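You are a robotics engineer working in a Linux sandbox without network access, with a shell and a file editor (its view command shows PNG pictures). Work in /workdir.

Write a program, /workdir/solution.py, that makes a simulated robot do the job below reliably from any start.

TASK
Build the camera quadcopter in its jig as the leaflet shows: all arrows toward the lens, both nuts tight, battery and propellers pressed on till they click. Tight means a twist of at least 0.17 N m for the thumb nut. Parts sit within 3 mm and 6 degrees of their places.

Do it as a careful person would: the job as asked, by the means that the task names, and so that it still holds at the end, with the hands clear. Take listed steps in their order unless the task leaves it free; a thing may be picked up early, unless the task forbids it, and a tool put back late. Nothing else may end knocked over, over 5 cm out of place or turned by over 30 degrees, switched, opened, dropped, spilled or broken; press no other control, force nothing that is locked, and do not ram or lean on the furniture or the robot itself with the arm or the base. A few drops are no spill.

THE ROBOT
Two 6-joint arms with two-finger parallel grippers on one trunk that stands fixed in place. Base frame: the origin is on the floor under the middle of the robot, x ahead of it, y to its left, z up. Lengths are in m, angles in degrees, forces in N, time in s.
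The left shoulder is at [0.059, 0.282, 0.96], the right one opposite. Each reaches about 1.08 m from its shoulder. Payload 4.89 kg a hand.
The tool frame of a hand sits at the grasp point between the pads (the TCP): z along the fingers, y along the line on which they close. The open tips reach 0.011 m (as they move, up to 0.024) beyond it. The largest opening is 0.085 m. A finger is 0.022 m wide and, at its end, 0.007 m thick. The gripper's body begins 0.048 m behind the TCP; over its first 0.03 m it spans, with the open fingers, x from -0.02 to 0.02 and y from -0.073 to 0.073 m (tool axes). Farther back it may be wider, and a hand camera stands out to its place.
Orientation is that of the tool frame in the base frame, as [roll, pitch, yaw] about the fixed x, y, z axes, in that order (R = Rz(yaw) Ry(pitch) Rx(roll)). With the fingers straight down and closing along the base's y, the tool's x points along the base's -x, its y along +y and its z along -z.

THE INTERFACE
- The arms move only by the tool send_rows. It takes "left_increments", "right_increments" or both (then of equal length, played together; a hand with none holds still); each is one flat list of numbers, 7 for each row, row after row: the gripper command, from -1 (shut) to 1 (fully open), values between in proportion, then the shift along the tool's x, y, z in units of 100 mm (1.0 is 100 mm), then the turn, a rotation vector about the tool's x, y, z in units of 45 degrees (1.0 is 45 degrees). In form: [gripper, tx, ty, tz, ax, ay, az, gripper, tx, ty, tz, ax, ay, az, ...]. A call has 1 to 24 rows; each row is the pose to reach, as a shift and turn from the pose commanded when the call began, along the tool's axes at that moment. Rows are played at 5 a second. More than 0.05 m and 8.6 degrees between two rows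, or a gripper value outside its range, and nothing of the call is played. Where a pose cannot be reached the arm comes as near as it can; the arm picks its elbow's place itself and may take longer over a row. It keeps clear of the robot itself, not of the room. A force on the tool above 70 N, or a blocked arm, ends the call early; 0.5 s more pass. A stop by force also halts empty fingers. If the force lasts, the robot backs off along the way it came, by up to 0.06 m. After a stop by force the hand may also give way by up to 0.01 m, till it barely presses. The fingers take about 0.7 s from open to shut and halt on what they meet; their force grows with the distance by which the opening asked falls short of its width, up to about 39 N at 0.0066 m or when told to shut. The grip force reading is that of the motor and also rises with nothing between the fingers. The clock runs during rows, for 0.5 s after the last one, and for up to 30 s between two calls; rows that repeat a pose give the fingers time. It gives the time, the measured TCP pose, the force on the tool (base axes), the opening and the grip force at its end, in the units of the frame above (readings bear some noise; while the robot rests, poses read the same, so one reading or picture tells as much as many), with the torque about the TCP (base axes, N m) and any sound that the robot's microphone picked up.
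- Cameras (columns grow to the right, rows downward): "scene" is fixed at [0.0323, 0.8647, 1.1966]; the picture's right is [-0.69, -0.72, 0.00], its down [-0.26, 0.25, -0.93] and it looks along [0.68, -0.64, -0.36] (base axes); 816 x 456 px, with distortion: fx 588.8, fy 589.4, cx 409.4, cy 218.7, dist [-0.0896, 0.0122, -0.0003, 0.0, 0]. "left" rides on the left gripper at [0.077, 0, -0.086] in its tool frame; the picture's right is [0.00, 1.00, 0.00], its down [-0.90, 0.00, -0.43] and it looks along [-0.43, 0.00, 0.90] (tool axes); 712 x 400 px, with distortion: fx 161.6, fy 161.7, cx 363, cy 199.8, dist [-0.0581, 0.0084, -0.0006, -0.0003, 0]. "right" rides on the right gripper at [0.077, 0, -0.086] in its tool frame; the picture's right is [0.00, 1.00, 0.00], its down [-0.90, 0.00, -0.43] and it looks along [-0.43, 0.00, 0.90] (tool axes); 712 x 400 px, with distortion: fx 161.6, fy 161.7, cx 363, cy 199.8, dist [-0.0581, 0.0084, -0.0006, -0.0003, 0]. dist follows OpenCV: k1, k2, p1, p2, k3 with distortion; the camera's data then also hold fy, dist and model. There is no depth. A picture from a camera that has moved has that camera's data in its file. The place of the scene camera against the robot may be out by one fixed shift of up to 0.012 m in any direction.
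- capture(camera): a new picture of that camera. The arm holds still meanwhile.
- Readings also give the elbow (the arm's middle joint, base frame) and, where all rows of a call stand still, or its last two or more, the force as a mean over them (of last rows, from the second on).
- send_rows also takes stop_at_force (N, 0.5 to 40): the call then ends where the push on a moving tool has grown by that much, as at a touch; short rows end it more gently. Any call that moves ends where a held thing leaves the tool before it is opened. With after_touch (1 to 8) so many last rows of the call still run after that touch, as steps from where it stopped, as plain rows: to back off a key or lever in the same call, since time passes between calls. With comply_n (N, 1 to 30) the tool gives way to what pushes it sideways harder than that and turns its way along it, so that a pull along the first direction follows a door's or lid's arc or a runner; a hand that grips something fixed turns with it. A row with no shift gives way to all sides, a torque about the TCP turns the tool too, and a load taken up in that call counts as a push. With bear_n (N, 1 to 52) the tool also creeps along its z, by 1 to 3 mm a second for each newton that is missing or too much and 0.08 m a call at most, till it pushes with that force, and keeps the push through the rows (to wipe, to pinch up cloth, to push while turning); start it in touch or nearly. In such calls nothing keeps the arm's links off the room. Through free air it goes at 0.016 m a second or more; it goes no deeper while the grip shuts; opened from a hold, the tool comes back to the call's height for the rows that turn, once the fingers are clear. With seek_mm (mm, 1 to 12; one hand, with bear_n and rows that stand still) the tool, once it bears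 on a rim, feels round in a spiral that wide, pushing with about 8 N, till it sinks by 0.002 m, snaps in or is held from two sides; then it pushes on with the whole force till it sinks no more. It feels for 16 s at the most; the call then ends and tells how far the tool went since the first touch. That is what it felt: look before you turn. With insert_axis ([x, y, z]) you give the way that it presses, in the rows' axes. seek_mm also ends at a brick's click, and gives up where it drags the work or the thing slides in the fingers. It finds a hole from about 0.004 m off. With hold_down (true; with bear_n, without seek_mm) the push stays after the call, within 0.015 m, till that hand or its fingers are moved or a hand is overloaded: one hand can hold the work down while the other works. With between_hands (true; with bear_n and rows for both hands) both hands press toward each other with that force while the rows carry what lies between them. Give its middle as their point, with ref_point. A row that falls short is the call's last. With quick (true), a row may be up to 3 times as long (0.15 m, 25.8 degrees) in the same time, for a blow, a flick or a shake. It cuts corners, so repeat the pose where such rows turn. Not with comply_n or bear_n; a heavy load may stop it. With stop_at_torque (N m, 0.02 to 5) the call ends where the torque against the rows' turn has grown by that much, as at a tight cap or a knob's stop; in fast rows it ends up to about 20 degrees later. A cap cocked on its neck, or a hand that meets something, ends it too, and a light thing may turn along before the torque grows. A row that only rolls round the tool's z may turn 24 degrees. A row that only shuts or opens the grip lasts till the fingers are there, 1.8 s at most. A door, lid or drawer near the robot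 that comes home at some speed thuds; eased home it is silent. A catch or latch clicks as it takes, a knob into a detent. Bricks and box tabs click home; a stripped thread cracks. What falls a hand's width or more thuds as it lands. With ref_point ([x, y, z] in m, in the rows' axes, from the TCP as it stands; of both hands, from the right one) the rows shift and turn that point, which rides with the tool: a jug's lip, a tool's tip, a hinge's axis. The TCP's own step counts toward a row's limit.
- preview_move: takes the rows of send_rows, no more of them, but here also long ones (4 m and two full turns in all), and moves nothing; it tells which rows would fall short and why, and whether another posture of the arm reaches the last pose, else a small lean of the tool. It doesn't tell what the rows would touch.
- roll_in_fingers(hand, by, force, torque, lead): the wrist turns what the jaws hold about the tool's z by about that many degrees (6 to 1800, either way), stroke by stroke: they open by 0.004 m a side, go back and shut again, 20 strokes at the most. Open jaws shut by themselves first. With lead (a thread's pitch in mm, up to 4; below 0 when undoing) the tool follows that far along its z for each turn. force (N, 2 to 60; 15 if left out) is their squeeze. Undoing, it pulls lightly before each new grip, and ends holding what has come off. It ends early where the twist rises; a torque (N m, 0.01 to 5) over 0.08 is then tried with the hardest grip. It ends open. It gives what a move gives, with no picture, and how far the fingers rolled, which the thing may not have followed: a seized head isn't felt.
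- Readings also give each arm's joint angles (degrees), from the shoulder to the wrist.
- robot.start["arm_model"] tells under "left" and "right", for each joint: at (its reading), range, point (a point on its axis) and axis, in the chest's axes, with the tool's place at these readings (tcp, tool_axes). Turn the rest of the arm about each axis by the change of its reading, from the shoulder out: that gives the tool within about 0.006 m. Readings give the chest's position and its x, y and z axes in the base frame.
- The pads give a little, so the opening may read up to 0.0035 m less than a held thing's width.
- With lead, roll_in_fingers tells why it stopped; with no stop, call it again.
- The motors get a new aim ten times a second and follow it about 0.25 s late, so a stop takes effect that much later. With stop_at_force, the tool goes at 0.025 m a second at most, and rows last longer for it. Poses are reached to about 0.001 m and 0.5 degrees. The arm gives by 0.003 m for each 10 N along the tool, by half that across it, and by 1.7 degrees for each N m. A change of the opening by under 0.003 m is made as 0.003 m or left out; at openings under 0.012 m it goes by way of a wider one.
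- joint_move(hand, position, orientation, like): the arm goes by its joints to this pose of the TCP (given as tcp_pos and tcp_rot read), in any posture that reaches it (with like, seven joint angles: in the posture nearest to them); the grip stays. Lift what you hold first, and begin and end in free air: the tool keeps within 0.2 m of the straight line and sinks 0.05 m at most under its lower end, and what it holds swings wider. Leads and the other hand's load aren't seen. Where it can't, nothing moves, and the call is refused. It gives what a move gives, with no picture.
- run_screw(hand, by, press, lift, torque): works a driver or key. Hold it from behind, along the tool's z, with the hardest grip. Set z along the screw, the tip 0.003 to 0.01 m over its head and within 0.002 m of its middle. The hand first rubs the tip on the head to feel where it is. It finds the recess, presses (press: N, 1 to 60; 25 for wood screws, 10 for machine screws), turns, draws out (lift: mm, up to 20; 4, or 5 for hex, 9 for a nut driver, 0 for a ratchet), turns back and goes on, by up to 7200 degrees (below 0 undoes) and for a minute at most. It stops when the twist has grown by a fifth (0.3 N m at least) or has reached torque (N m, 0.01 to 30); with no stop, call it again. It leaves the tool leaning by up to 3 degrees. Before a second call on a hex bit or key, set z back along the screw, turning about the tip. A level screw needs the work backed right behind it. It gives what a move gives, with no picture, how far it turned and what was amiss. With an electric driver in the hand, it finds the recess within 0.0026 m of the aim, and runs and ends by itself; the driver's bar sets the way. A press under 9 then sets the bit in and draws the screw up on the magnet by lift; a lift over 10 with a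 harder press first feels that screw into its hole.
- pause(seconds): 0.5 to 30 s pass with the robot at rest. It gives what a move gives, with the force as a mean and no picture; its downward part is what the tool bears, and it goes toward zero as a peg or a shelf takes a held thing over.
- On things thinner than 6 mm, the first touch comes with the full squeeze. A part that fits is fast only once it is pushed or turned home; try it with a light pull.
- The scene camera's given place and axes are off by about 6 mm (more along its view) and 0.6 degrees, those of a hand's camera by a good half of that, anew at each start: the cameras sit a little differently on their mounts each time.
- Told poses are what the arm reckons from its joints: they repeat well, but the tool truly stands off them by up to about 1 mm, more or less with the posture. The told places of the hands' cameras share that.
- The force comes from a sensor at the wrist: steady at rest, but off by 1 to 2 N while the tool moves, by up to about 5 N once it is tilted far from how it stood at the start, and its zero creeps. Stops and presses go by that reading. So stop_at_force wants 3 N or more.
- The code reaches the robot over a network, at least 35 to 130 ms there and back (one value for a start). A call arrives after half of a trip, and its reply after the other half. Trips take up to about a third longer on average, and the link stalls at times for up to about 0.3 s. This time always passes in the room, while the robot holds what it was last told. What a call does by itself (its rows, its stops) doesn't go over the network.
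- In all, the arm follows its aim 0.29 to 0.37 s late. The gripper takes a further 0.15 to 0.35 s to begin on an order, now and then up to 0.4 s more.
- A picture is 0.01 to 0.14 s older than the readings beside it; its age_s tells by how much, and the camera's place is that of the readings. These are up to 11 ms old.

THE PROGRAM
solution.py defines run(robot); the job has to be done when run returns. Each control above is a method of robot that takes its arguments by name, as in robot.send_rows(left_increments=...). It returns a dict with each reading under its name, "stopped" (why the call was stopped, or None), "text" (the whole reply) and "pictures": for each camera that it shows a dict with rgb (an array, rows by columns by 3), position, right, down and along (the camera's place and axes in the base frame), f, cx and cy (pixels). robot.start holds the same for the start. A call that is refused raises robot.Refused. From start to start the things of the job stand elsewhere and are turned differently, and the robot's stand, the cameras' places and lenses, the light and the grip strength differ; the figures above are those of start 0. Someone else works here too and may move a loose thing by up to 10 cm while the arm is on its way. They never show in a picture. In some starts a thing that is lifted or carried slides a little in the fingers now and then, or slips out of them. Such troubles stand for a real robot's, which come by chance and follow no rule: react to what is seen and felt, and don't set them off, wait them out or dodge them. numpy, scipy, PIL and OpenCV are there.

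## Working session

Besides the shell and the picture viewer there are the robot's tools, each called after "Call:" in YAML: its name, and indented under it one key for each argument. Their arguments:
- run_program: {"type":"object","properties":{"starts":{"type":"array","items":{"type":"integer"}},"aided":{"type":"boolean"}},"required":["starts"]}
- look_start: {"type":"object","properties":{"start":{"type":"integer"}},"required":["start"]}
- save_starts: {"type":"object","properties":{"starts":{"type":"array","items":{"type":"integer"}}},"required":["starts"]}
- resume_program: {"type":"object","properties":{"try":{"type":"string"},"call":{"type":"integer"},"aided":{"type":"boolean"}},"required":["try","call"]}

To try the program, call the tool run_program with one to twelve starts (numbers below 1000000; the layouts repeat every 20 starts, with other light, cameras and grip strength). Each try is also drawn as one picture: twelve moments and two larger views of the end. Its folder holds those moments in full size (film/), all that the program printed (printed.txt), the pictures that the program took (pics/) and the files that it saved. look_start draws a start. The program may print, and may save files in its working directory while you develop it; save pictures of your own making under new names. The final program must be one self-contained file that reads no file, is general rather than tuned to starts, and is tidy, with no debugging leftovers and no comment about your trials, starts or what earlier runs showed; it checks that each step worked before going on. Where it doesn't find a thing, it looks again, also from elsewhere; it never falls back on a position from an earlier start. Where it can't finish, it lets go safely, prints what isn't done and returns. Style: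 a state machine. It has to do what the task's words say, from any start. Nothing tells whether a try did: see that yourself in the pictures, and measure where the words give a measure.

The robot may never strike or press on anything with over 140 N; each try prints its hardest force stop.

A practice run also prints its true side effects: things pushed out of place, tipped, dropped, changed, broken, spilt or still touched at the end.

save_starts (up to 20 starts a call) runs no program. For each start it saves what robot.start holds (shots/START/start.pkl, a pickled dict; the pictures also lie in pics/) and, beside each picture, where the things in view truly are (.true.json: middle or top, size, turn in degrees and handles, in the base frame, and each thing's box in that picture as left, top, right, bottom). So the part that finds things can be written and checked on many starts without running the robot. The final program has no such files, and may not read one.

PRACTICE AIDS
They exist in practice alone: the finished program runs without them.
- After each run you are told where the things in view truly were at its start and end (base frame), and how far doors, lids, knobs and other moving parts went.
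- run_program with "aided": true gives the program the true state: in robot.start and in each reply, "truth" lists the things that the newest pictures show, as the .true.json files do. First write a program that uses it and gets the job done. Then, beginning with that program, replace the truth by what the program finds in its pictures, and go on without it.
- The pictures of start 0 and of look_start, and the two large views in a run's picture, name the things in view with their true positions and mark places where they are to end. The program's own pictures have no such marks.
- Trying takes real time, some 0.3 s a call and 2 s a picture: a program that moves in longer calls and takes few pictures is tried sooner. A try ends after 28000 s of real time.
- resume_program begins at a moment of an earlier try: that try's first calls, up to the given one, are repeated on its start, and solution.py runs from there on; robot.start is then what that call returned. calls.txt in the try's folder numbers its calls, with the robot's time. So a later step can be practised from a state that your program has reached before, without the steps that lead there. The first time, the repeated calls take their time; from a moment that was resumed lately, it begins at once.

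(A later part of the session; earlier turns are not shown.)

Call:
run_program:
  starts: [229,230,231,232,233,234,235,236]

```text
start 229: the program ran to its end; ended at 2307 s after 1268 calls; force stops 1, the hardest at 70 N; side effects: cq pegs was pushed out of place; picture: runs/046_start229/film.png
truly, at the start (base frame, m): motor arm middle [0.466, 0.006, 0.762], turned 95.0 degrees; motor arm middle [0.567, 0.218, 0.762], turned -175.0 degrees; motor arm middle [0.685, 0.39, 0.762], turned 21.0 degrees; motor arm middle [0.553, 0.319, 0.762], turned -4.0 degrees; clamp plate middle [0.711, -0.429, 0.752], turned -30.0 degrees; speed controller middle [0.855, -0.323, 0.744], turned -84.0 degrees; flight controller middle [0.498, -0.206, 0.744], turned -85.0 degrees; flight camera middle [0.612, 0.14, 0.751], turned -155.0 degrees; spacer sleeve middle [0.69, -0.212, 0.757], turned 31.0 degrees; spacer sleeve middle [0.768, -0.133, 0.753], turned -94.0 degrees; top deck middle [0.676, -0.312, 0.758], turned -90.0 degrees; green propeller middle [0.816, 0.271, 0.746], turned 69.0 degrees; orange propeller middle [0.592, 0.026, 0.752], turned 31.0 degrees; green propeller middle [0.743, 0.03, 0.748], turned -121.0 degrees; orange propeller middle [0.467, 0.27, 0.746], turned 179.0 degrees; thumb nut middle [0.552, -0.292, 0.751], turned -27.0 degrees
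truly, at the end (base frame, m): motor arm middle [0.58, -0.001, 0.78], turned 135.0 degrees; motor arm middle [0.581, -0.099, 0.78], turned -136.0 degrees; motor arm middle [0.679, -0.001, 0.78], turned 45.0 degrees; motor arm middle [0.678, -0.099, 0.78], turned -45.0 degrees; clamp plate middle [0.617, -0.05, 0.78], turned -90.0 degrees; speed controller middle [0.629, -0.05, 0.776], turned -90.0 degrees; flight controller middle [0.63, -0.05, 0.785], turned -90.0 degrees; flight camera middle [0.558, -0.05, 0.783], turned -88.0 degrees; spacer sleeve middle [0.673, -0.05, 0.784], turned -94.0 degrees; top deck middle [0.621, -0.05, 0.803], turned -90.0 degrees; green propeller middle [0.707, -0.128, 0.794], turned -44.0 degrees; orange propeller middle [0.552, -0.127, 0.794], turned 42.0 degrees; green propeller middle [0.552, 0.028, 0.794], turned 137.0 degrees; orange propeller middle [0.708, 0.027, 0.794], turned -137.0 degrees; thumb nut middle [0.674, -0.05, 0.807], turned 154.0 degrees; thumb nut middle [0.586, -0.05, 0.808], turned -9.0 degrees
Setback in aim: the motor arm slipped out of the fingers
Setback in aim: the motor arm slipped out of the fingers
Setback in take: the motor arm slipped out of the fingers
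Setback in aim: the speed controller slipped out of the fingers
Setback in aim: the flight camera slipped out of the fingers
Setback in take: the spacer sleeve slipped out of the fingers
Setback in aim: the thumb nut slipped out of the fingers
Setback in aim: the thumb nut slipped out of the fingers
Setback in aim: the green propeller slipped out of the fingers
Setback in aim: the orange propeller slipped out of the fingers
Setback in aim: the green propeller slipped out of the fingers
Setback in set_down: the green propeller does not get down to the table here
Setback in set_down: the green propeller does not get down to the table here
Setback in set_down: the left hand did not get where it was sent (stopped in row 8 (left hand): the force on the tool passed its limit at 70 N (the readings are from after the stop); the commanded pose is now the measured one)
The quadcopter is built.
real 2523 cpu 217 seated 18

start 230: the program ran to its end; ended at 1516 s after 738 calls; force stops 0; side effects: none; picture: runs/046_start230/film.png
truly, at the start (base frame, m): motor arm middle [0.521, 0.035, 0.762], turned 12.0 degrees; motor arm middle [0.547, 0.287, 0.762], turned 28.0 degrees; motor arm middle [0.529, 0.412, 0.762], turned 7.0 degrees; motor arm middle [0.65, 0.486, 0.762], turned 75.0 degrees; clamp plate middle [0.737, -0.273, 0.752], turned 18.0 degrees; speed controller middle [0.567, -0.366, 0.744], turned -32.0 degrees; flight controller middle [0.889, -0.179, 0.744], turned -69.0 degrees; flight camera middle [0.547, 0.195, 0.751], turned -169.0 degrees; spacer sleeve middle [0.561, -0.35, 0.762], turned 22.0 degrees; spacer sleeve middle [0.626, -0.053, 0.753], turned -84.0 degrees; top deck middle [0.726, -0.162, 0.758], turned -90.0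 degrees; green propeller middle [0.764, 0.534, 0.746], turned 107.0 degrees; orange propeller middle [0.689, 0.209, 0.748], turned -164.0 degrees; green propeller middle [0.797, 0.349, 0.749], turned 10.0 degrees; orange propeller middle [0.727, -0.024, 0.749], turned 107.0 degrees; thumb nut middle [0.502, -0.047, 0.747], turned 142.0 degrees
truly, at the end (base frame, m): motor arm middle [0.729, 0.149, 0.78], turned 44.0 degrees; motor arm middle [0.729, 0.051, 0.78], turned -45.0 degrees; motor arm middle [0.631, 0.051, 0.78], turned -135.0 degrees; motor arm middle [0.631, 0.149, 0.78], turned 135.0 degrees; clamp plate middle [0.668, 0.1, 0.78], turned -90.0 degrees; speed controller middle [0.68, 0.1, 0.776], turned -90.0 degrees; flight controller middle [0.68, 0.101, 0.785], turned -90.0 degrees; flight camera middle [0.609, 0.1, 0.783], turned -90.0 degrees; spacer sleeve middle [0.636, 0.101, 0.785], turned -48.0 degrees; top deck middle [0.672, 0.101, 0.803], turned -90.0 degrees; green propeller middle [0.757, 0.022, 0.794], turned -42.0 degrees; orange propeller middle [0.602, 0.023, 0.794], turned -137.0 degrees; green propeller middle [0.602, 0.178, 0.794], turned -43.0 degrees; orange propeller middle [0.758, 0.177, 0.794], turned -138.0 degrees; thumb nut middle [0.724, 0.1, 0.808], turned 76.0 degrees; thumb nut middle [0.636, 0.1, 0.807], turned 170.0 degrees
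Setback in aim: the speed controller slipped out of the fingers
Setback in aim: the green propeller slipped out of the fingers
The quadcopter is built.
real 1649 cpu 87 seated 18

start 231: the program ran to its end; ended at 1991 s after 1036 calls; force stops 0; side effects: none; picture: runs/046_start231/film.png
truly, at the start (base frame, m): motor arm middle [0.675, 0.07, 0.762], turned -106.0 degrees; motor arm middle [0.686, 0.175, 0.762], turned -1.0 degrees; motor arm middle [0.664, 0.389, 0.762], turned -154.0 degrees; motor arm middle [0.952, 0.424, 0.762], turned -115.0 degrees; clamp plate middle [0.836, -0.498, 0.752], turned -98.0 degrees; speed controller middle [0.614, -0.418, 0.744], turned -82.0 degrees; flight controller middle [0.803, -0.372, 0.744], turned -2.0 degrees; flight camera middle [0.93, -0.372, 0.751], turned 62.0 degrees; spacer sleeve middle [0.718, -0.502, 0.753], turned -55.0 degrees; spacer sleeve middle [0.765, -0.158, 0.75], turned -47.0 degrees; top deck middle [0.819, -0.299, 0.758], turned -90.0 degrees; green propeller middle [0.81, 0.243, 0.754], turned -49.0 degrees; orange propeller middle [0.663, 0.289, 0.746], turned -32.0 degrees; green propeller middle [0.921, -0.052, 0.746], turned 91.0 degrees; orange propeller middle [0.8, 0.06, 0.748], turned 129.0 degrees; thumb nut middle [0.616, -0.349, 0.755], turned 118.0 degrees
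truly, at the end (base frame, m): motor arm middle [0.829, -0.099, 0.78], turned -46.0 degrees; motor arm middle [0.732, -0.1, 0.78], turned -135.0 degrees; motor arm middle [0.731, -0.001, 0.78], turned 135.0 degrees; motor arm middle [0.829, -0.001, 0.78], turned 45.0 degrees; clamp plate middle [0.769, -0.05, 0.78], turned -90.0 degrees; speed controller middle [0.781, -0.05, 0.776], turned -90.0 degrees; flight controller middle [0.78, -0.05, 0.785], turned -90.0 degrees; flight camera middle [0.71, -0.05, 0.783], turned -90.0 degrees; top deck middle [0.771, -0.049, 0.803], turned -90.0 degrees; green propeller middle [0.857, -0.128, 0.794], turned -43.0 degrees; orange propeller middle [0.703, -0.129, 0.794], turned 43.0 degrees; green propeller middle [0.702, 0.027, 0.794], turned 137.0 degrees; orange propeller middle [0.858, 0.028, 0.794], turned -137.0 degrees; thumb nut middle [0.736, -0.05, 0.807], turned -16.0 degrees; thumb nut middle [0.824, -0.05, 0.808], turned 42.0 degrees; yellow battery middle [0.78, -0.049, 0.812], turned -90.0 degrees
Setback in aim: the motor arm slipped out of the fingers
Setback in aim: the top deck slipped out of the fingers
Setback in aim: the orange propeller slipped out of the fingers
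Setback in aim: the green propeller slipped out of the fingers
Setback in aim: the green propeller slipped out of the fingers
The quadcopter is built.
real 2200 cpu 225 seated 18

start 232: the program ran to its end; ended at 1029 s after 618 calls; force stops 0; side effects: none; picture: runs/046_start232/film.png
truly, at the start (base frame, m): motor arm middle [0.627, 0.157, 0.762], turned -30.0 degrees; motor arm middle [0.582, 0.255, 0.762], turned -23.0 degrees; motor arm middle [0.935, 0.33, 0.762], turned 68.0 degrees; motor arm middle [0.616, 0.341, 0.762], turned 163.0 degrees; clamp plate middle [0.713, -0.161, 0.762], turned -93.0 degrees; speed controller middle [0.634, -0.469, 0.744], turned 174.0 degrees; flight controller middle [0.554, -0.473, 0.744], turned -58.0 degrees; flight camera middle [0.745, -0.362, 0.751], turned 36.0 degrees; spacer sleeve middle [0.558, -0.14, 0.753], turned -24.0 degrees; spacer sleeve middle [0.817, -0.42, 0.753], turned 49.0 degrees; top deck middle [0.777, -0.255, 0.758], turned -95.0 degrees; green propeller middle [0.738, 0.399, 0.747], turned 65.0 degrees; orange propeller middle [0.767, 0.131, 0.746], turned 12.0 degrees; green propeller middle [0.566, 0.464, 0.746], turned -107.0 degrees; orange propeller middle [0.788, 0.245, 0.754], turned -140.0 degrees; thumb nut middle [0.866, -0.325, 0.747], turned 180.0 degrees
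truly, at the end (base frame, m): motor arm middle [0.751, -0.036, 0.783], turned 132.0 degrees; motor arm middle [0.778, -0.051, 0.78], turned -48.0 degrees; motor arm middle [0.779, 0.049, 0.78], turned 45.0 degrees; motor arm middle [0.68, -0.05, 0.78], turned -135.0 degrees; clamp plate middle [0.713, -0.161, 0.762], turned -93.0 degrees; speed controller middle [0.634, -0.469, 0.744], turned 174.0 degrees; flight controller middle [0.554, -0.473, 0.744], turned -58.0 degrees; flight camera middle [0.745, -0.362, 0.751], turned 36.0 degrees; spacer sleeve middle [0.558, -0.14, 0.753], turned -24.0 degrees; spacer sleeve middle [0.817, -0.42, 0.753], turned 49.0 degrees; top deck middle [0.777, -0.255, 0.758], turned -95.0 degrees; green propeller middle [0.738, 0.399, 0.747], turned 65.0 degrees; orange propeller middle [0.767, 0.131, 0.746], turned 12.0 degrees; green propeller middle [0.566, 0.464, 0.746], turned -107.0 degrees; orange propeller middle [0.788, 0.245, 0.754], turned -140.0 degrees; thumb nut middle [0.866, -0.325, 0.747], turned 180.0 degrees
Setback in aim: the motor arm slipped out of the fingers
Setback in aim: the motor arm slipped out of the fingers
Not fitted: motor arm, clamp plate, speed controller, flight camera, flight controller, spacer sleeve, spacer sleeve, top deck, thumb nut, thumb nut, battery, orange propeller, green propeller, orange propeller, green propeller
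real 1094 cpu 278 seated 3

start 233: the program ran to its end; ended at 1721 s after 925 calls; force stops 0; side effects: none; picture: runs/046_start233/film.png
truly, at the start (base frame, m): motor arm middle [0.574, 0.159, 0.762], turned -51.0 degrees; motor arm middle [0.606, 0.012, 0.762], turned 96.0 degrees; motor arm middle [0.586, 0.247, 0.762], turned -2.0 degrees; motor arm middle [0.597, 0.329, 0.762], turned 6.0 degrees; clamp plate middle [0.789, -0.215, 0.763], turned 123.0 degrees; speed controller middle [0.892, -0.446, 0.744], turned 1.0 degrees; flight controller middle [0.724, -0.494, 0.744], turned 17.0 degrees; flight camera middle [0.614, -0.184, 0.751], turned -21.0 degrees; spacer sleeve middle [0.815, -0.45, 0.753], turned -4.0 degrees; spacer sleeve middle [0.643, -0.482, 0.753], turned 129.0 degrees; top deck middle [0.811, -0.34, 0.758], turned -71.0 degrees; green propeller middle [0.853, 0.032, 0.746], turned 68.0 degrees; orange propeller middle [0.774, 0.366, 0.746], turned -173.0 degrees; green propeller middle [0.592, 0.431, 0.746], turned 42.0 degrees; orange propeller middle [0.837, 0.195, 0.754], turned 139.0 degrees; thumb nut middle [0.668, -0.424, 0.747], turned -76.0 degrees
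truly, at the end (base frame, m): motor arm middle [0.68, -0.001, 0.78], turned 135.0 degrees; motor arm middle [0.778, 0.0, 0.78], turned 46.0 degrees; motor arm middle [0.779, -0.098, 0.78], turned -43.0 degrees; motor arm middle [0.681, -0.1, 0.78], turned -134.0 degrees; clamp plate middle [0.718, -0.05, 0.78], turned -90.0 degrees; speed controller middle [0.729, -0.049, 0.776], turned -90.0 degrees; flight controller middle [0.73, -0.049, 0.785], turned -90.0 degrees; flight camera middle [0.659, -0.05, 0.783], turned -89.0 degrees; spacer sleeve middle [0.686, -0.05, 0.785], turned 17.0 degrees; spacer sleeve middle [0.773, -0.049, 0.784], turned -56.0 degrees; top deck middle [0.721, -0.05, 0.803], turned -89.0 degrees; green propeller middle [0.809, -0.126, 0.794], turned -41.0 degrees; orange propeller middle [0.653, -0.129, 0.794], turned -136.0 degrees; green propeller middle [0.652, 0.028, 0.794], turned 137.0 degrees; orange propeller middle [0.806, 0.029, 0.794], turned -137.0 degrees; thumb nut middle [0.686, -0.05, 0.808], turned -132.0 degrees
Setback in aim: the speed controller slipped out of the fingers
Setback in aim: the flight controller slipped out of the fingers
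Setback in aim: the spacer sleeve slipped out of the fingers
Setback in aim: the orange propeller slipped out of the fingers
Setback in aim: the green propeller slipped out of the fingers
The quadcopter is built.
real 1953 cpu 118 seated 18

start 234: the program ran to its end; ended at 2412 s after 1314 calls; force stops 0; side effects: none; picture: runs/046_start234/film.png
truly, at the start (base frame, m): motor arm middle [0.686, 0.114, 0.762], turned 15.0 degrees; motor arm middle [0.642, 0.227, 0.762], turned -178.0 degrees; motor arm middle [0.92, 0.479, 0.762], turned -117.0 degrees; motor arm middle [0.633, 0.338, 0.762], turned -30.0 degrees; clamp plate middle [0.822, -0.126, 0.762], turned 73.0 degrees; speed controller middle [0.636, -0.395, 0.744], turned -121.0 degrees; flight controller middle [0.786, -0.376, 0.744], turned -144.0 degrees; flight camera middle [0.641, 0.044, 0.751], turned 82.0 degrees; spacer sleeve middle [0.623, -0.135, 0.753], turned 117.0 degrees; spacer sleeve middle [0.596, -0.082, 0.753], turned 112.0 degrees; top deck middle [0.851, -0.274, 0.758], turned -88.0 degrees; green propeller middle [0.846, 0.128, 0.746], turned 16.0 degrees; orange propeller middle [0.575, 0.137, 0.746], turned -117.0 degrees; green propeller middle [0.758, 0.3, 0.746], turned 107.0 degrees; orange propeller middle [0.986, 0.32, 0.746], turned -161.0 degrees; thumb nut middle [0.695, -0.353, 0.747], turned 70.0 degrees
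truly, at the end (base frame, m): motor arm middle [0.828, 0.048, 0.78], turned 44.0 degrees; motor arm middle [0.73, -0.049, 0.78], turned -136.0 degrees; motor arm middle [0.731, 0.049, 0.78], turned 135.0 degrees; motor arm middle [0.829, -0.049, 0.78], turned -44.0 degrees; clamp plate middle [0.768, 0.0, 0.78], turned -90.0 degrees; speed controller middle [0.78, 0.0, 0.776], turned -90.0 degrees; flight controller middle [0.78, 0.0, 0.785], turned -90.0 degrees; flight camera middle [0.709, 0.0, 0.783], turned -90.0 degrees; top deck middle [0.771, 0.0, 0.803], turned -90.0 degrees; green propeller middle [0.702, 0.077, 0.794], turned -43.0 degrees; orange propeller middle [0.701, -0.077, 0.794], turned -138.0 degrees; green propeller middle [0.858, -0.077, 0.794], turned 138.0 degrees; orange propeller middle [0.857, 0.077, 0.794], turned 43.0 degrees; thumb nut middle [0.824, 0.0, 0.808], turned 4.0 degrees; thumb nut middle [0.736, 0.0, 0.807], turned 179.0 degrees; yellow battery middle [0.779, 0.0, 0.811], turned -90.0 degrees
Setback in take: the motor arm slipped out of the fingers
Setback in take: the motor arm slipped out of the fingers
Setback in aim: the clamp plate slipped out of the fingers
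Setback in aim: the clamp plate slipped out of the fingers
Setback in take: the fingers did not close on the clamp plate as they should
Setback in take: the fingers did not close on the clamp plate as they should
Setback in audit: the motor arm is no longer on its seat
Setback in verify: the motor arm is not to be seen on its seat
Setback in verify: the motor arm has not gone home on its seat
Setback in aim: the clamp plate slipped out of the fingers
Setback in aim: the clamp plate slipped out of the fingers
Setback in aim: the orange propeller slipped out of the fingers
Setback in aim: the green propeller slipped out of the fingers
The quadcopter is built.
real 2716 cpu 292 seated 18

start 235: the program ran to its end; ended at 1024 s after 737 calls; force stops 0; side effects: none; picture: runs/046_start235/film.png
truly, at the start (base frame, m): motor arm middle [0.499, 0.227, 0.762], turned 20.0 degrees; motor arm middle [0.695, 0.491, 0.762], turned 16.0 degrees; motor arm middle [0.541, 0.301, 0.762], turned -9.0 degrees; motor arm middle [0.51, 0.418, 0.762], turned -25.0 degrees; clamp plate middle [0.714, -0.31, 0.76], turned -100.0 degrees; speed controller middle [0.743, -0.295, 0.744], turned -94.0 degrees; flight controller middle [0.529, -0.353, 0.744], turned -17.0 degrees; flight camera middle [0.585, -0.07, 0.751], turned -148.0 degrees; spacer sleeve middle [0.586, -0.409, 0.753], turned 95.0 degrees; spacer sleeve middle [0.759, -0.408, 0.753], turned 29.0 degrees; top deck middle [0.704, -0.201, 0.758], turned -98.0 degrees; green propeller middle [0.701, 0.183, 0.754], turned 134.0 degrees; orange propeller middle [0.847, 0.38, 0.746], turned 106.0 degrees; green propeller middle [0.693, 0.355, 0.755], turned -26.0 degrees; orange propeller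 middle [0.568, 0.166, 0.747], turned 7.0 degrees; thumb nut middle [0.648, -0.026, 0.753], turned -130.0 degrees
truly, at the end (base frame, m): motor arm middle [0.684, 0.113, 0.785], turned 47.0 degrees; motor arm middle [0.59, 0.006, 0.785], turned -133.0 degrees; motor arm middle [0.688, 0.009, 0.785], turned -45.0 degrees; motor arm middle [0.587, 0.109, 0.786], turned 135.0 degrees; clamp plate middle [0.624, 0.058, 0.791], turned -88.0 degrees; speed controller middle [0.636, 0.058, 0.789], turned -88.0 degrees; flight controller middle [0.499, 0.331, 0.744], turned -30.0 degrees; flight camera middle [0.565, 0.055, 0.789], turned -88.0 degrees; spacer sleeve middle [0.586, -0.409, 0.753], turned 95.0 degrees; spacer sleeve middle [0.759, -0.408, 0.753], turned 29.0 degrees; top deck middle [0.704, -0.201, 0.758], turned -98.0 degrees; green propeller middle [0.701, 0.183, 0.754], turned 134.0 degrees; orange propeller middle [0.537, 0.225, 0.746], turned -32.0 degrees; thumb nut middle [0.52, -0.109, 0.747], turned -136.0 degrees; thumb nut middle [0.444, 0.107, 0.747], turned 47.0 degrees; yellow battery middle [0.488, -0.017, 0.751], turned -38.0 degrees
Setback in aim: the clamp plate slipped out of the fingers
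Setback in aim: the flight controller slipped out of the fingers
Setback in insert: the flight controller does not go onto its seat
Setback in insert: the flight controller does not go onto its seat
Setback in insert: the flight controller does not go onto its seat
Setback in insert: the flight controller does not go onto its seat
Setback in insert: the flight controller does not go onto its seat
Setback in insert: the flight controller does not go onto its seat
Setback in insert: the flight controller does not go onto its seat
Setback in insert: the flight controller does not go onto its seat
Setback in insert: the flight controller does not go onto its seat
Not fitted: flight controller, spacer sleeve, spacer sleeve, top deck, thumb nut, thumb nut, battery, orange propeller, green propeller, orange propeller, green propeller
real 1019 cpu 103 seated 7

start 236: the program ran to its end; ended at 2320 s after 1161 calls; force stops 0; side effects: none; picture: runs/046_start236/film.png
truly, at the start (base frame, m): motor arm middle [0.588, 0.084, 0.762], turned 76.0 degrees; motor arm middle [0.917, 0.247, 0.762], turned -179.0 degrees; motor arm middle [0.648, 0.364, 0.762], turned -90.0 degrees; motor arm middle [0.571, 0.296, 0.762], turned 74.0 degrees; clamp plate middle [0.845, -0.03, 0.757], turned -172.0 degrees; speed controller middle [0.839, -0.474, 0.744], turned -104.0 degrees; flight controller middle [0.721, -0.409, 0.744], turned 46.0 degrees; flight camera middle [0.59, -0.35, 0.751], turned -8.0 degrees; spacer sleeve middle [0.561, -0.081, 0.753], turned 138.0 degrees; spacer sleeve middle [0.926, -0.386, 0.753], turned 138.0 degrees; top deck middle [0.763, -0.282, 0.758], turned -114.0 degrees; green propeller middle [0.744, 0.088, 0.752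], turned -137.0 degrees; orange propeller middle [0.721, 0.264, 0.754], turned -125.0 degrees; green propeller middle [0.904, 0.363, 0.746], turned -162.0 degrees; orange propeller middle [0.697, -0.106, 0.752], turned 112.0 degrees; thumb nut middle [0.585, -0.479, 0.747], turned 152.0 degrees
truly, at the end (base frame, m): motor arm middle [0.779, -0.049, 0.78], turned -44.0 degrees; motor arm middle [0.681, -0.049, 0.78], turned -134.0 degrees; motor arm middle [0.778, 0.049, 0.78], turned 45.0 degrees; motor arm middle [0.681, 0.049, 0.78], turned 135.0 degrees; clamp plate middle [0.718, 0.001, 0.78], turned -91.0 degrees; speed controller middle [0.73, 0.001, 0.776], turned -91.0 degrees; flight controller middle [0.731, 0.001, 0.785], turned -91.0 degrees; spacer sleeve middle [0.774, 0.0, 0.785], turned 133.0 degrees; spacer sleeve middle [0.686, 0.001, 0.785], turned 148.0 degrees; top deck middle [0.721, 0.001, 0.803], turned -90.0 degrees; green propeller middle [0.604, 0.15, 0.747], turned 26.0 degrees; orange propeller middle [0.697, -0.06, 0.753], turned -137.0 degrees; green propeller middle [0.808, -0.077, 0.794], turned 138.0 degrees; orange propeller middle [0.652, -0.078, 0.794], turned -137.0 degrees; thumb nut middle [0.774, 0.0, 0.808], turned 153.0 degrees; yellow battery middle [0.73, 0.0, 0.812], turned -90.0 degrees
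Setback in aim: the motor arm slipped out of the fingers
Setback in aim: the clamp plate slipped out of the fingers
Setback in take: the fingers did not close on the clamp plate as they should
Setback in take: the thumb nut slipped out of the fingers
Setback in aim: the green propeller slipped out of the fingers
Setback in aim: the orange propeller slipped out of the fingers
Setback in take: the fingers did not close on the orange propeller as they should
Setback in take: the fingers did not close on the orange propeller as they should
Setback in take: the fingers did not close on the orange propeller as they should
Setback in take: the fingers did not close on the orange propeller as they should
Setback in take: the orange propeller slipped out of the fingers
Setback in take: the fingers did not close on the orange propeller as they should
Setback in take: the fingers did not close on the orange propeller as they should
Setback in take: the fingers did not close on the orange propeller as they should
Setback in take: the fingers did not close on the orange propeller as they should
The left hand stays where it is: the left hand did not get where it was sent (stopped in row 3 (left hand): the held thing left the tool; the commanded pose is now the measured one)
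Not fitted: orange propeller, green propeller
real 2517 cpu 294 seated 16
```

```bash
cd /workdir; grep -c ESCAPE runs/046*/log.txt; grep -h ESCAPE runs/046*/log.txt | cut -c1-200; grep -l Traceback runs/046*/log.txt; echo ---235; grep -nE 'STRESS|SETBACK|^choose|^examined|^seat|^felt|^verify|^sought|^first|^down|^shut' runs/046_start235/log.txt | sed -n '/STRESS drop clamp/,$p' | head -75 | cut -c1-170
```

```text
runs/046_start229/log.txt:0
runs/046_start230/log.txt:0
runs/046_start231/log.txt:0
runs/046_start232/log.txt:0
runs/046_start233/log.txt:0
runs/046_start234/log.txt:0
runs/046_start235/log.txt:0
runs/046_start236/log.txt:18
choose orange propeller relay right 23.75 0 [ 0.7  -0.06  0.76] [ 0.6  -0.18  0.77] tilts [170. 125.  10.  55.] ('ESCAPE', array([ 5.43784672, -9.41862681,  5.07141914]))
choose orange propeller relay right 21.69 0 [ 0.7  -0.06  0.76] [ 0.6  -0.18  0.77] tilts [171. 125.   9.  55.] ('ESCAPE', array([ 5.43784672, -9.41862681,  5.07141914]))
choose orange propeller relay right 22.23 0 [ 0.7  -0.06  0.76] [ 0.54 -0.04  0.77] tilts [171. 105.  65.  15.] ('ESCAPE', array([ 5.43784672, -9.41862681,  5.07141914]))
choose orange propeller relay right 20.2 0 [ 0.7  -0.06  0.76] [ 0.54 -0.04  0.77] tilts [171. 105.  65.  15.] ('ESCAPE', array([ 5.43784672, -9.41862681,  5.07141914]))
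choose orange propeller relay right 25.95 0 [ 0.7  -0.06  0.76] [ 0.6  -0.18  0.77] tilts [171. 125.   9.  55.] ('ESCAPE', array([ 5.43784672, -9.41862681,  5.07141914]))
choose orange propeller relay right 24.28 0 [ 0.7  -0.06  0.76] [ 0.6  -0.18  0.77] tilts [170. 125.  10.  55.] ('ESCAPE', array([ 5.43784672, -9.41862681,  5.07141914]))
choose orange propeller relay left 24.18 0 [ 0.7  -0.06  0.76] [ 0.57 -0.04  0.78] tilts [170. 180.  10.   0.] ('ESCAPE', array([ 5.43784672, -9.41862681,  5.07141914]))
choose orange propeller relay left 22.21 0 [ 0.7  -0.06  0.76] [ 0.57 -0.04  0.78] tilts [170. 180.  10.   0.] ('ESCAPE', array([ 5.43784672, -9.41862681,  5.07141914]))
choose orange propeller relay right 24.74 0 [ 0.7  -0.06  0.76] [ 0.54 -0.04  0.77] tilts [170. 105.  66.  15.] ('ESCAPE', array([ 5.43784672, -9.41862681,  5.07141914]))
choose orange propeller relay right 22.85 0 [ 0.7  -0.06  0.76] [ 0.54 -0.04  0.77] tilts [169. 105.  67.  15.] ('ESCAPE', array([ 5.43784672, -9.41862681,  5.07141914]))
choose orange propeller relay right 22.49 0 [ 0.7  -0.06  0.76] [ 0.56 -0.02  0.77] tilts [172. 125.  48.  10.] ('ESCAPE', array([  5.94160841, -10.29116765,   1.67007721]))
choose orange propeller relay right 20.45 0 [ 0.7  -0.06  0.76] [ 0.56 -0.02  0.77] tilts [173. 125.  47.  10.] ('ESCAPE', array([ 9.10307222, -7.63838454,  1.67007721]))
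choose orange propeller relay right 22.83 0 [ 0.7  -0.06  0.76] [ 0.58 -0.04  0.77] tilts [173. 125.  47.  10.] ('ESCAPE', array([ 9.10307222, -7.63838454,  1.67007721]))
choose orange propeller relay right 20.69 0 [ 0.7  -0.06  0.76] [ 0.58 -0.04  0.77] tilts [173. 125.  48.  10.] ('ESCAPE', array([  5.94160841, -10.29116765,   1.67007721]))
choose orange propeller relay right 25.19 0 [ 0.7  -0.06  0.76] [ 0.58 -0.04  0.77] tilts [173. 125.  48.  10.] ('ESCAPE', array([  5.94160841, -10.29116765,   1.67007721]))
choose orange propeller relay right 26.62 0 [ 0.7  -0.06  0.76] [ 0.6  -0.18  0.77] tilts [173. 125.   7.  55.] ('ESCAPE', array([ 6.94272044, -5.82563416,  4.22618262]))
choose orange propeller relay left 26.54 0 [ 0.7  -0.06  0.76] [ 0.57 -0.04  0.78] tilts [173. 180.   7.   0.] ('ESCAPE', array([ 6.94272044, -5.82563416,  4.22618262]))
choose orange propeller relay left 25.89 0 [ 0.7  -0.06  0.76] [ 0.57 -0.04  0.78] tilts [172. 180.   8.   0.] ('ESCAPE', array([ 6.94272044, -5.82563416,  4.22618262]))
---235
```

```bash
cd /workdir; grep -E 'STRESS|SETBACK|^choose|^examined|^seat|^felt|^verify|^sought|^first|^down|^shut|CHECKP|^== (take|insert|set_down|release)|^set |^lag' runs/046_start235/log.txt | awk '/SETBACK the clamp/{f=1} f' | head -80 | cut -c1-150
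```

```text
SETBACK the clamp plate slipped out of the fingers
CHECKPOINT 277 seated 4
lag [ 0.57 -0.9   2.84] [-0.33 -0.39 -0.28] [ 0.4 -0.3 -0.3]
lag [ 0.57 -1.    2.74] [-0.33 -0.39 -0.28] [ 0.4 -0.1 -0.2]
examined clamp plate [651.03  82.15 780.58] 0.44 0.59 5
CHECKPOINT 290 seated 4
choose clamp plate fit left 5.13 0 [0.65 0.08 0.78] [0.61 0.05 0.79] tilts [0. 0. 0. 0.] 
seat [ 0.07 -0.26  0.02  0.   -0.    0.07] 0.66
verify [ 0.3   0.03  0.07  0.02 -0.17  0.04] 0.38 [0.38 0.4 ]
seat [ 0.08  0.04 -0.05  0.   -0.    0.13] 0.73
verify [ 0.05 -0.4  -0.83 -0.93 -0.61  0.26] 0.46 [0.39 0.46]
seat [-0.14  0.04  0.1   0.    0.    0.28] 0.6
verify [ 0.06  0.03 -0.05 -0.04 -0.07 -0.01] 0.36 [0.36 0.25]
seat [-0.41 -0.09  0.02  0.    0.    0.27] 0.68
verify [ 0.53  0.26 -0.21  0.03 -0.24 -0.54] 0.5 [0.5 0.5]
CHECKPOINT 306 seated 4
choose clamp plate fit left 5.13 0 [0.65 0.08 0.78] [0.61 0.05 0.79] tilts [0. 0. 0. 0.] 
choose clamp plate fit left 3.2 0 [0.65 0.08 0.78] [0.61 0.05 0.79] tilts [0. 0. 0. 0.] 
== take t=463 call=310 cpu=75
down [-0.46 -0.15 -0.14  0.11  0.3   0.27] [ 0.2 -0.4 -0.1]
shut 56.1 56.2 [ 0.6 -0.2 -0.1] 43.3
seat [-0.19 -0.11  0.06  0.    0.    0.16] 0.7
== insert t=475 call=319 cpu=75
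felt [ 0.34  0.09  0.91 -0.31 -0.17 -0.18] [ 0.4 -0.7 -0.1]
== release t=485 call=322 cpu=75
seat [-0.26 -0.1   0.01  0.   -0.    0.15] 0.7
verify [ 0.18  0.13  0.06  0.07 -0.06 -0.06] 0.57 [0.57 0.59]
CHECKPOINT 328 seated 5
choose speed controller fit right 2.54 0 [ 0.74 -0.29  0.74] [0.63 0.05 0.8 ] tilts [0. 0. 0. 0.] 
lag [1.6 1.9 0.4] [ 0.22 -0.06  0.04] [ 0.2 -0.4 -0.2]
lag [ 0.96 -0.25  2.1 ] [ 0.3  -0.02  0.01] [ 0.3  0.1 -0.2]
lag [ 0.96 -0.35  2.2 ] [ 0.3  -0.02  0.01] [-0.1 -0.4  0. ]
choose speed controller fit right 0.46 0 [ 0.74 -0.3   0.74] [0.63 0.05 0.8 ] tilts [0. 0. 0. 0.] 
== take t=503 call=336 cpu=76
down [-0.43 -0.1  -0.   -0.19  0.11 -0.02] [-0.1 -0.3  0. ]
shut 40.3 40.2 [ 0.2 -0.3  0.2] 44.3
seat [ 0.03  0.16  0.08 -0.    0.   -0.01] 0.71
== insert t=517 call=345 cpu=77
felt [ 0.33  0.58  0.35  0.1  -0.21 -0.15] [0.  0.3 0.9]
== release t=523 call=347 cpu=77
seat [-0.13  0.37 -0.03 -0.   -0.   -0.1 ] 0.73
verify [ 0.35  0.32  0.1  -0.02  0.02  0.03] 0.82 [0.82 0.84 0.59 0.65 0.58]
CHECKPOINT 353 seated 6
choose flight camera fit left 2.37 0 [ 0.58 -0.07  0.75] [0.56 0.05 0.81] tilts [0. 0. 0. 0.] 
lag [-0.63  0.92  2.28] [-0.48  0.24  0.06] [ 0.3 -0.3 -0.4]
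lag [-1.13  0.62  2.18] [-0.42  0.16  0.06] [ 0.1 -0.4 -0.3]
choose flight camera fit left 0.37 0 [ 0.58 -0.07  0.75] [0.56 0.05 0.81] tilts [0. 0. 0. 0.] 
== take t=540 call=360 cpu=78
down [ 0.26 -0.11 -0.43  0.03  0.14 -0.07] [ 0.2 -0.6 -0.5]
shut 20.1 19.6 [ 0.  -0.5  0. ] 43.7
seat [-0.3  -0.14  0.05 -0.    0.    0.13] 0.59
== insert t=551 call=369 cpu=78
felt [ 0.35  0.21 -0.17  0.    0.11  0.26] [ 0.6 -0.6  1.5]
== release t=556 call=371 cpu=78
seat [ 0.08 -0.05  0.01 -0.    0.    0.12] 0.58
verify [ 0.22  0.14 -0.02 -0.01  0.07 -0.02] 0.56 [0.56 0.57 0.26 0.5  0.27]
CHECKPOINT 377 seated 7
choose flight controller fit right 2.57 0 [ 0.53 -0.35  0.74] [0.63 0.05 0.8 ] tilts [0. 0. 0. 0.] 
lag [ 0.3 -0.1  1.8] [0.19 0.36 0.14] [ 0.7 -0.9 -1. ]
lag [1.67 1.2  1.4 ] [ 0.22  0.04 -0.25] [ 0.2 -0.4 -0.5]
lag [1.67 1.4  1.3 ] [ 0.22  0.04 -0.15] [ 0.2 -0.3 -0.4]
choose flight controller fit right 0.57 0 [ 0.53 -0.35  0.74] [0.63 0.05 0.8 ] tilts [0. 0. 0. 0.] 
== take t=573 call=385 cpu=79
down [ 0.17  0.08 -0.7  -0.07  0.13  0.  ] [ 0.  -0.2  0.3]
shut 40.3 40.2 [ 0.2 -0.5  0.2] 42.8
STRESS drop flight controller [-45.91  85.99  97.78]
SETBACK the flight controller slipped out of the fingers
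CHECKPOINT 405 seated 7
examined flight controller [647.37 -14.24 750.03] 0.24 0.67 5
CHECKPOINT 415 seated 7
choose flight controller fit left 3.56 0 [ 0.65 -0.01  0.75] [0.63 0.05 0.8 ] tilts [0. 0. 0. 0.] 
lag [-1.83  0.42 -3.12] [-0.14  0.01 -0.04] [ 0.  -0.1  0. ]
lag [-2.03  0.52 -3.22] [-0.    0.   -0.04] [ 0.3 -0.2 -0.3]
choose flight controller fit left 1.22 0 [ 0.65 -0.01  0.75] [0.63 0.05 0.81] tilts [2. 0. 2. 0.] 
== take t=629 call=422 cpu=87
down [ 0.17 -0.18 -0.14  0.01 -0.08  0.08] [ 0.4 -0.6 -0.2]
shut 40.3 40.2 [ 0.4 -0.6  0. ] 43.6
seat [ 0.14 -0.11 -0.05 -0.   -0.    0.02] 0.22
== insert t=644 call=431 cpu=87
lag [-1.43  0.19 -3.22] [-0.15  0.29  0.33] [1.3 0.2 4.6]
```

```bash
cd /workdir; grep -E 'STRESS|SETBACK|^choose|^examined|^rummage|^down|^shut|CHECKP|^== (search|drag|finish)|^set |^found|^touched|^wiped' runs/046_start232/log.txt | tail -42 | cut -c1-170; echo ---229;  awk '/does not get down/{c++} {a[NR]=$0} /passed its limit/{e=NR} END{for(i=e-32;i<=e+6;i++)print a[i]}' runs/046_start229/log.txt | cut -c1-190
```

```text
down [-0.53  0.03  0.14 -0.    0.   -0.14] [-0.5  0.1  0.7]
shut 15.8 15.8 [-0.6  0.   1.4] 33.5
CHECKPOINT 220 seated 3
choose motor arm relay left 9.07 0 [0.6  0.1  0.75] [0.59 0.14 0.77] tilts [92.  0. 33. 60.] 
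choose motor arm relay left 7.12 0 [0.6  0.1  0.75] [0.59 0.14 0.77] tilts [94.  0. 34. 60.] 
down [ 0.3  -0.4   0.62 -0.29 -0.08 -0.04] [-1.2  0.6  0.7]
shut 30.0 29.4 [-1.3  0.6  1.1] 33.7
set [ 0.73  0.19  0.6  -0.05  0.02 -0.07] [-0.8 -1.1 -0.2]
CHECKPOINT 236 seated 3
rummage motor arm [(2.78, 0.65, 1162, 0), (2.78, 0.65, 1161, 0), (2.78, 0.66, 1161, 0), (2.78, 0.65, 1162, 0)]
examined motor arm [582.19 100.19 761.36] 0.0 0.65 5
CHECKPOINT 246 seated 3
choose motor arm fit left 2.69 0 [0.58 0.1  0.76] [0.67 0.06 0.78] tilts [0. 0. 0. 0.] 
choose motor arm fit left 0.69 0 [0.58 0.1  0.76] [0.67 0.06 0.78] tilts [0. 0. 0. 0.] 
down [ 0.3   0.05  0.34  0.01  0.2  -0.29] [-0.6  0.   0.9]
shut 15.8 15.8 [-0.4  0.2  0.5] 33.8
STRESS drop motor arm [-43.43  10.29 110.  ]
SETBACK the motor arm slipped out of the fingers
CHECKPOINT 270 seated 3
== search t=437 call=270 cpu=96
rummage motor arm [(0.35, 0.47, 0, 45)]
found [('cla', 0.82), ('top', 0.69), ('bat', 0.56), ('spe', 0.78), ('fli', 0.77), ('gre', 0.74), ('ora', 0.82), ('ora', 0.79), ('thu', 0.84), ('thu', 0.8), ('spa', 0.84),
CHECKPOINT 335 seated 3
rummage motor arm [(0.35, 0.38, 0, 51), (0.34, 0.37, 0, 51), (0.34, 0.38, 0, 51), (0.24, 0.36, 0, 51)]
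rummage motor arm [(0.17, 0.31, -50, 43)]
CHECKPOINT 352 seated 3
== search t=590 call=352 cpu=139
found [('cla', 0.79), ('top', 0.71), ('bat', 0.63), ('spe', 0.81), ('fli', 0.79), ('gre', 0.73), ('ora', 0.82), ('ora', 0.81), ('thu', 0.79), ('thu', 0.8), ('spa', 0.85),
CHECKPOINT 438 seated 3
== search t=718 call=438 cpu=181
rummage motor arm [(0.34, 0.39, -2, 53), (-0.48, 0.32, -57, 84)]
rummage motor arm [(0.34, 0.42, -3, 48), (0.14, 0.4, -2, 48), (0.13, 0.34, -7, 48), (0.09, 0.37, -4, 48)]
found [('cla', 0.8), ('top', 0.72), ('bat', 0.59), ('spe', 0.76), ('fli', 0.71), ('gre', 0.74), ('ora', 0.8), ('ora', 0.76), ('thu', 0.81), ('thu', 0.78), ('spa', 0.86), 
CHECKPOINT 509 seated 3
rummage motor arm [(0.34, 0.41, -3, 54), (0.19, 0.33, -5, 55), (0.1, 0.31, -3, 54)]
CHECKPOINT 527 seated 3
== search t=874 call=527 cpu=232
rummage motor arm [(0.33, 0.37, -5, 30)]
found [('cla', 0.78), ('top', 0.72), ('bat', 0.63), ('spe', 0.78), ('fli', 0.76), ('gre', 0.72), ('ora', 0.81), ('ora', 0.8), ('thu', 0.78), ('thu', 0.77), ('spa', 0.82),
CHECKPOINT 615 seated 3
== search t=1018 call=615 cpu=278
== finish t=1018 call=615 cpu=278
---229
lag [ 0.07 -0.77  3.12] [-0.4   0.21  0.2 ] [ 0.   0.2 -0.2]
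lag [ 0.07 -0.97  3.12] [-0.35  0.29  0.07] [ 0.1  0.2 -0.2]
remeasure green propeller 3 [0.65] [-0.03  0.54  0.7  -0.3   0.06  0.08] 166.96
grounded 0.78
== choose t=2197 call=1200 cpu=206
choose green propeller relay left 14.15 0 [ 0.5  -0.04  0.75] [ 0.46 -0.03  0.79] tilts [167.  80.  22.  70.] 
== take t=2197 call=1200 cpu=206
down [ 0.54 -0.46 -0.24  0.13  0.17 -0.35] [0.6 0.  0. ]
shut 13.7 14.0 [0.5 0.  0. ] 35.6
hold [-0.48 -0.27 -0.28 -0.44  0.56 -0.72] sight [-0.57 -0.34 -0.27 -0.42  0.6  -0.65] 0.47
== set_down t=2206 call=1205 cpu=206
slide [ 7.000e-02 -9.000e-01  1.390e+00 -2.000e-02 -2.197e+01 -2.700e-01] px 9.0 [0.33 0.31 0.37 0.55 0.54 0.37 0.25 0.15 0.14]
   > 1208 send_rows {'stop_at_force': 3.5} the left wrist leant on something, up to 34 N | hardest press of base, trunk or arm so far: 34 N | stopped in row 17 (left hand): F
early [ 0.59 -0.15  8.46 -1.31  0.21 -0.1 ] [-2.   6.4  7.8]
   > 1209 send_rows {'stop_at_force': 6} hardest press of base, trunk or arm so far: 34 N | stopped in row 1 (left hand): F
set [ 0.79 -0.05  7.96 -1.64  0.14 -0.2 ] [ 1.  -0.4  0.1]
SETBACK the green propeller does not get down to the table here
== recover t=2218 call=1210 cpu=207
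   > 1211 pause {'seconds': 1} hardest press of base, trunk or arm so far: 34 N
== set_down t=2219 call=1211 cpu=207
slide [ 0.11  0.01 -0.54  0.01 -6.48 -0.28] px 2.07 [0.64 0.52 0.45 0.52 0.51 0.5  0.44 0.42 0.34]
   > 1215 send_rows {'stop_at_force': 3.5} the left wrist leant on something, up to 25 N | hardest press of base, trunk or arm so far: 34 N | stops so far: 1 | stopped in row 3 (left hand): 
early [ 1.59  0.21 25.55  1.93 -3.19  0.19] [ 1.4 -1.6 -1.4]
   > 1216 send_rows {'stop_at_force': 6} the left wrist leant on something, up to 80 N | hardest press of base, trunk or arm so far: 79 N | stops so far: 2 | stopped in row 4 (left hand): th
set [ 3.99  0.51 34.25  0.06 -1.68  0.23] [ 0.8 -1.7 -1.6]
lag [-1.2 -0.5  1.8] [ 0.09 -0.05 -0.  ] [ 1.5 -1.9 -1.6]
lag [-1.2 -0.4  1.8] [ 0.01  0.02 -0.  ] [ 1.5 -1.7 -1.6]
SETBACK the green propeller does not get down to the table here
== recover t=2235 call=1219 cpu=209
   > 1220 pause {'seconds': 1} hardest press of base, trunk or arm so far: 79 N | stops so far: 2
== set_down t=2237 call=1220 cpu=209
   > 1221 send_rows {'quick': False} hardest press of base, trunk or arm so far: 79 N | stops so far: 3, the hardest at 70 N | stopped in row 8 (left hand): the force on the tool passed its 
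SETBACK the left hand did not get where it was sent (stopped in row 8 (left hand): the force on the tool passed its limit at 70 N (the readings are from after the stop); the commanded pose i
== recover t=2240 call=1221 cpu=209
   > 1222 pause {'seconds': 1} hardest press of base, trunk or arm so far: 79 N | stops so far: 3, the hardest at 70 N
   > 1223 send_rows {'stop_at_force': 4} hardest press of base, trunk or arm so far: 79 N | stops so far: 3, the hardest at 70 N | stopped in row 3 (left hand): F
lag [-1.31 -0.09  1.35] [ 0.44 -0.51  0.17] [ 0.1 -0.2 -0.3]
lag [-1.31  0.11  1.35] [ 0.44 -0.51  0.17] [ 0.4 -0.2 -0.6]
== choose t=2258 call=1235 cpu=210
```

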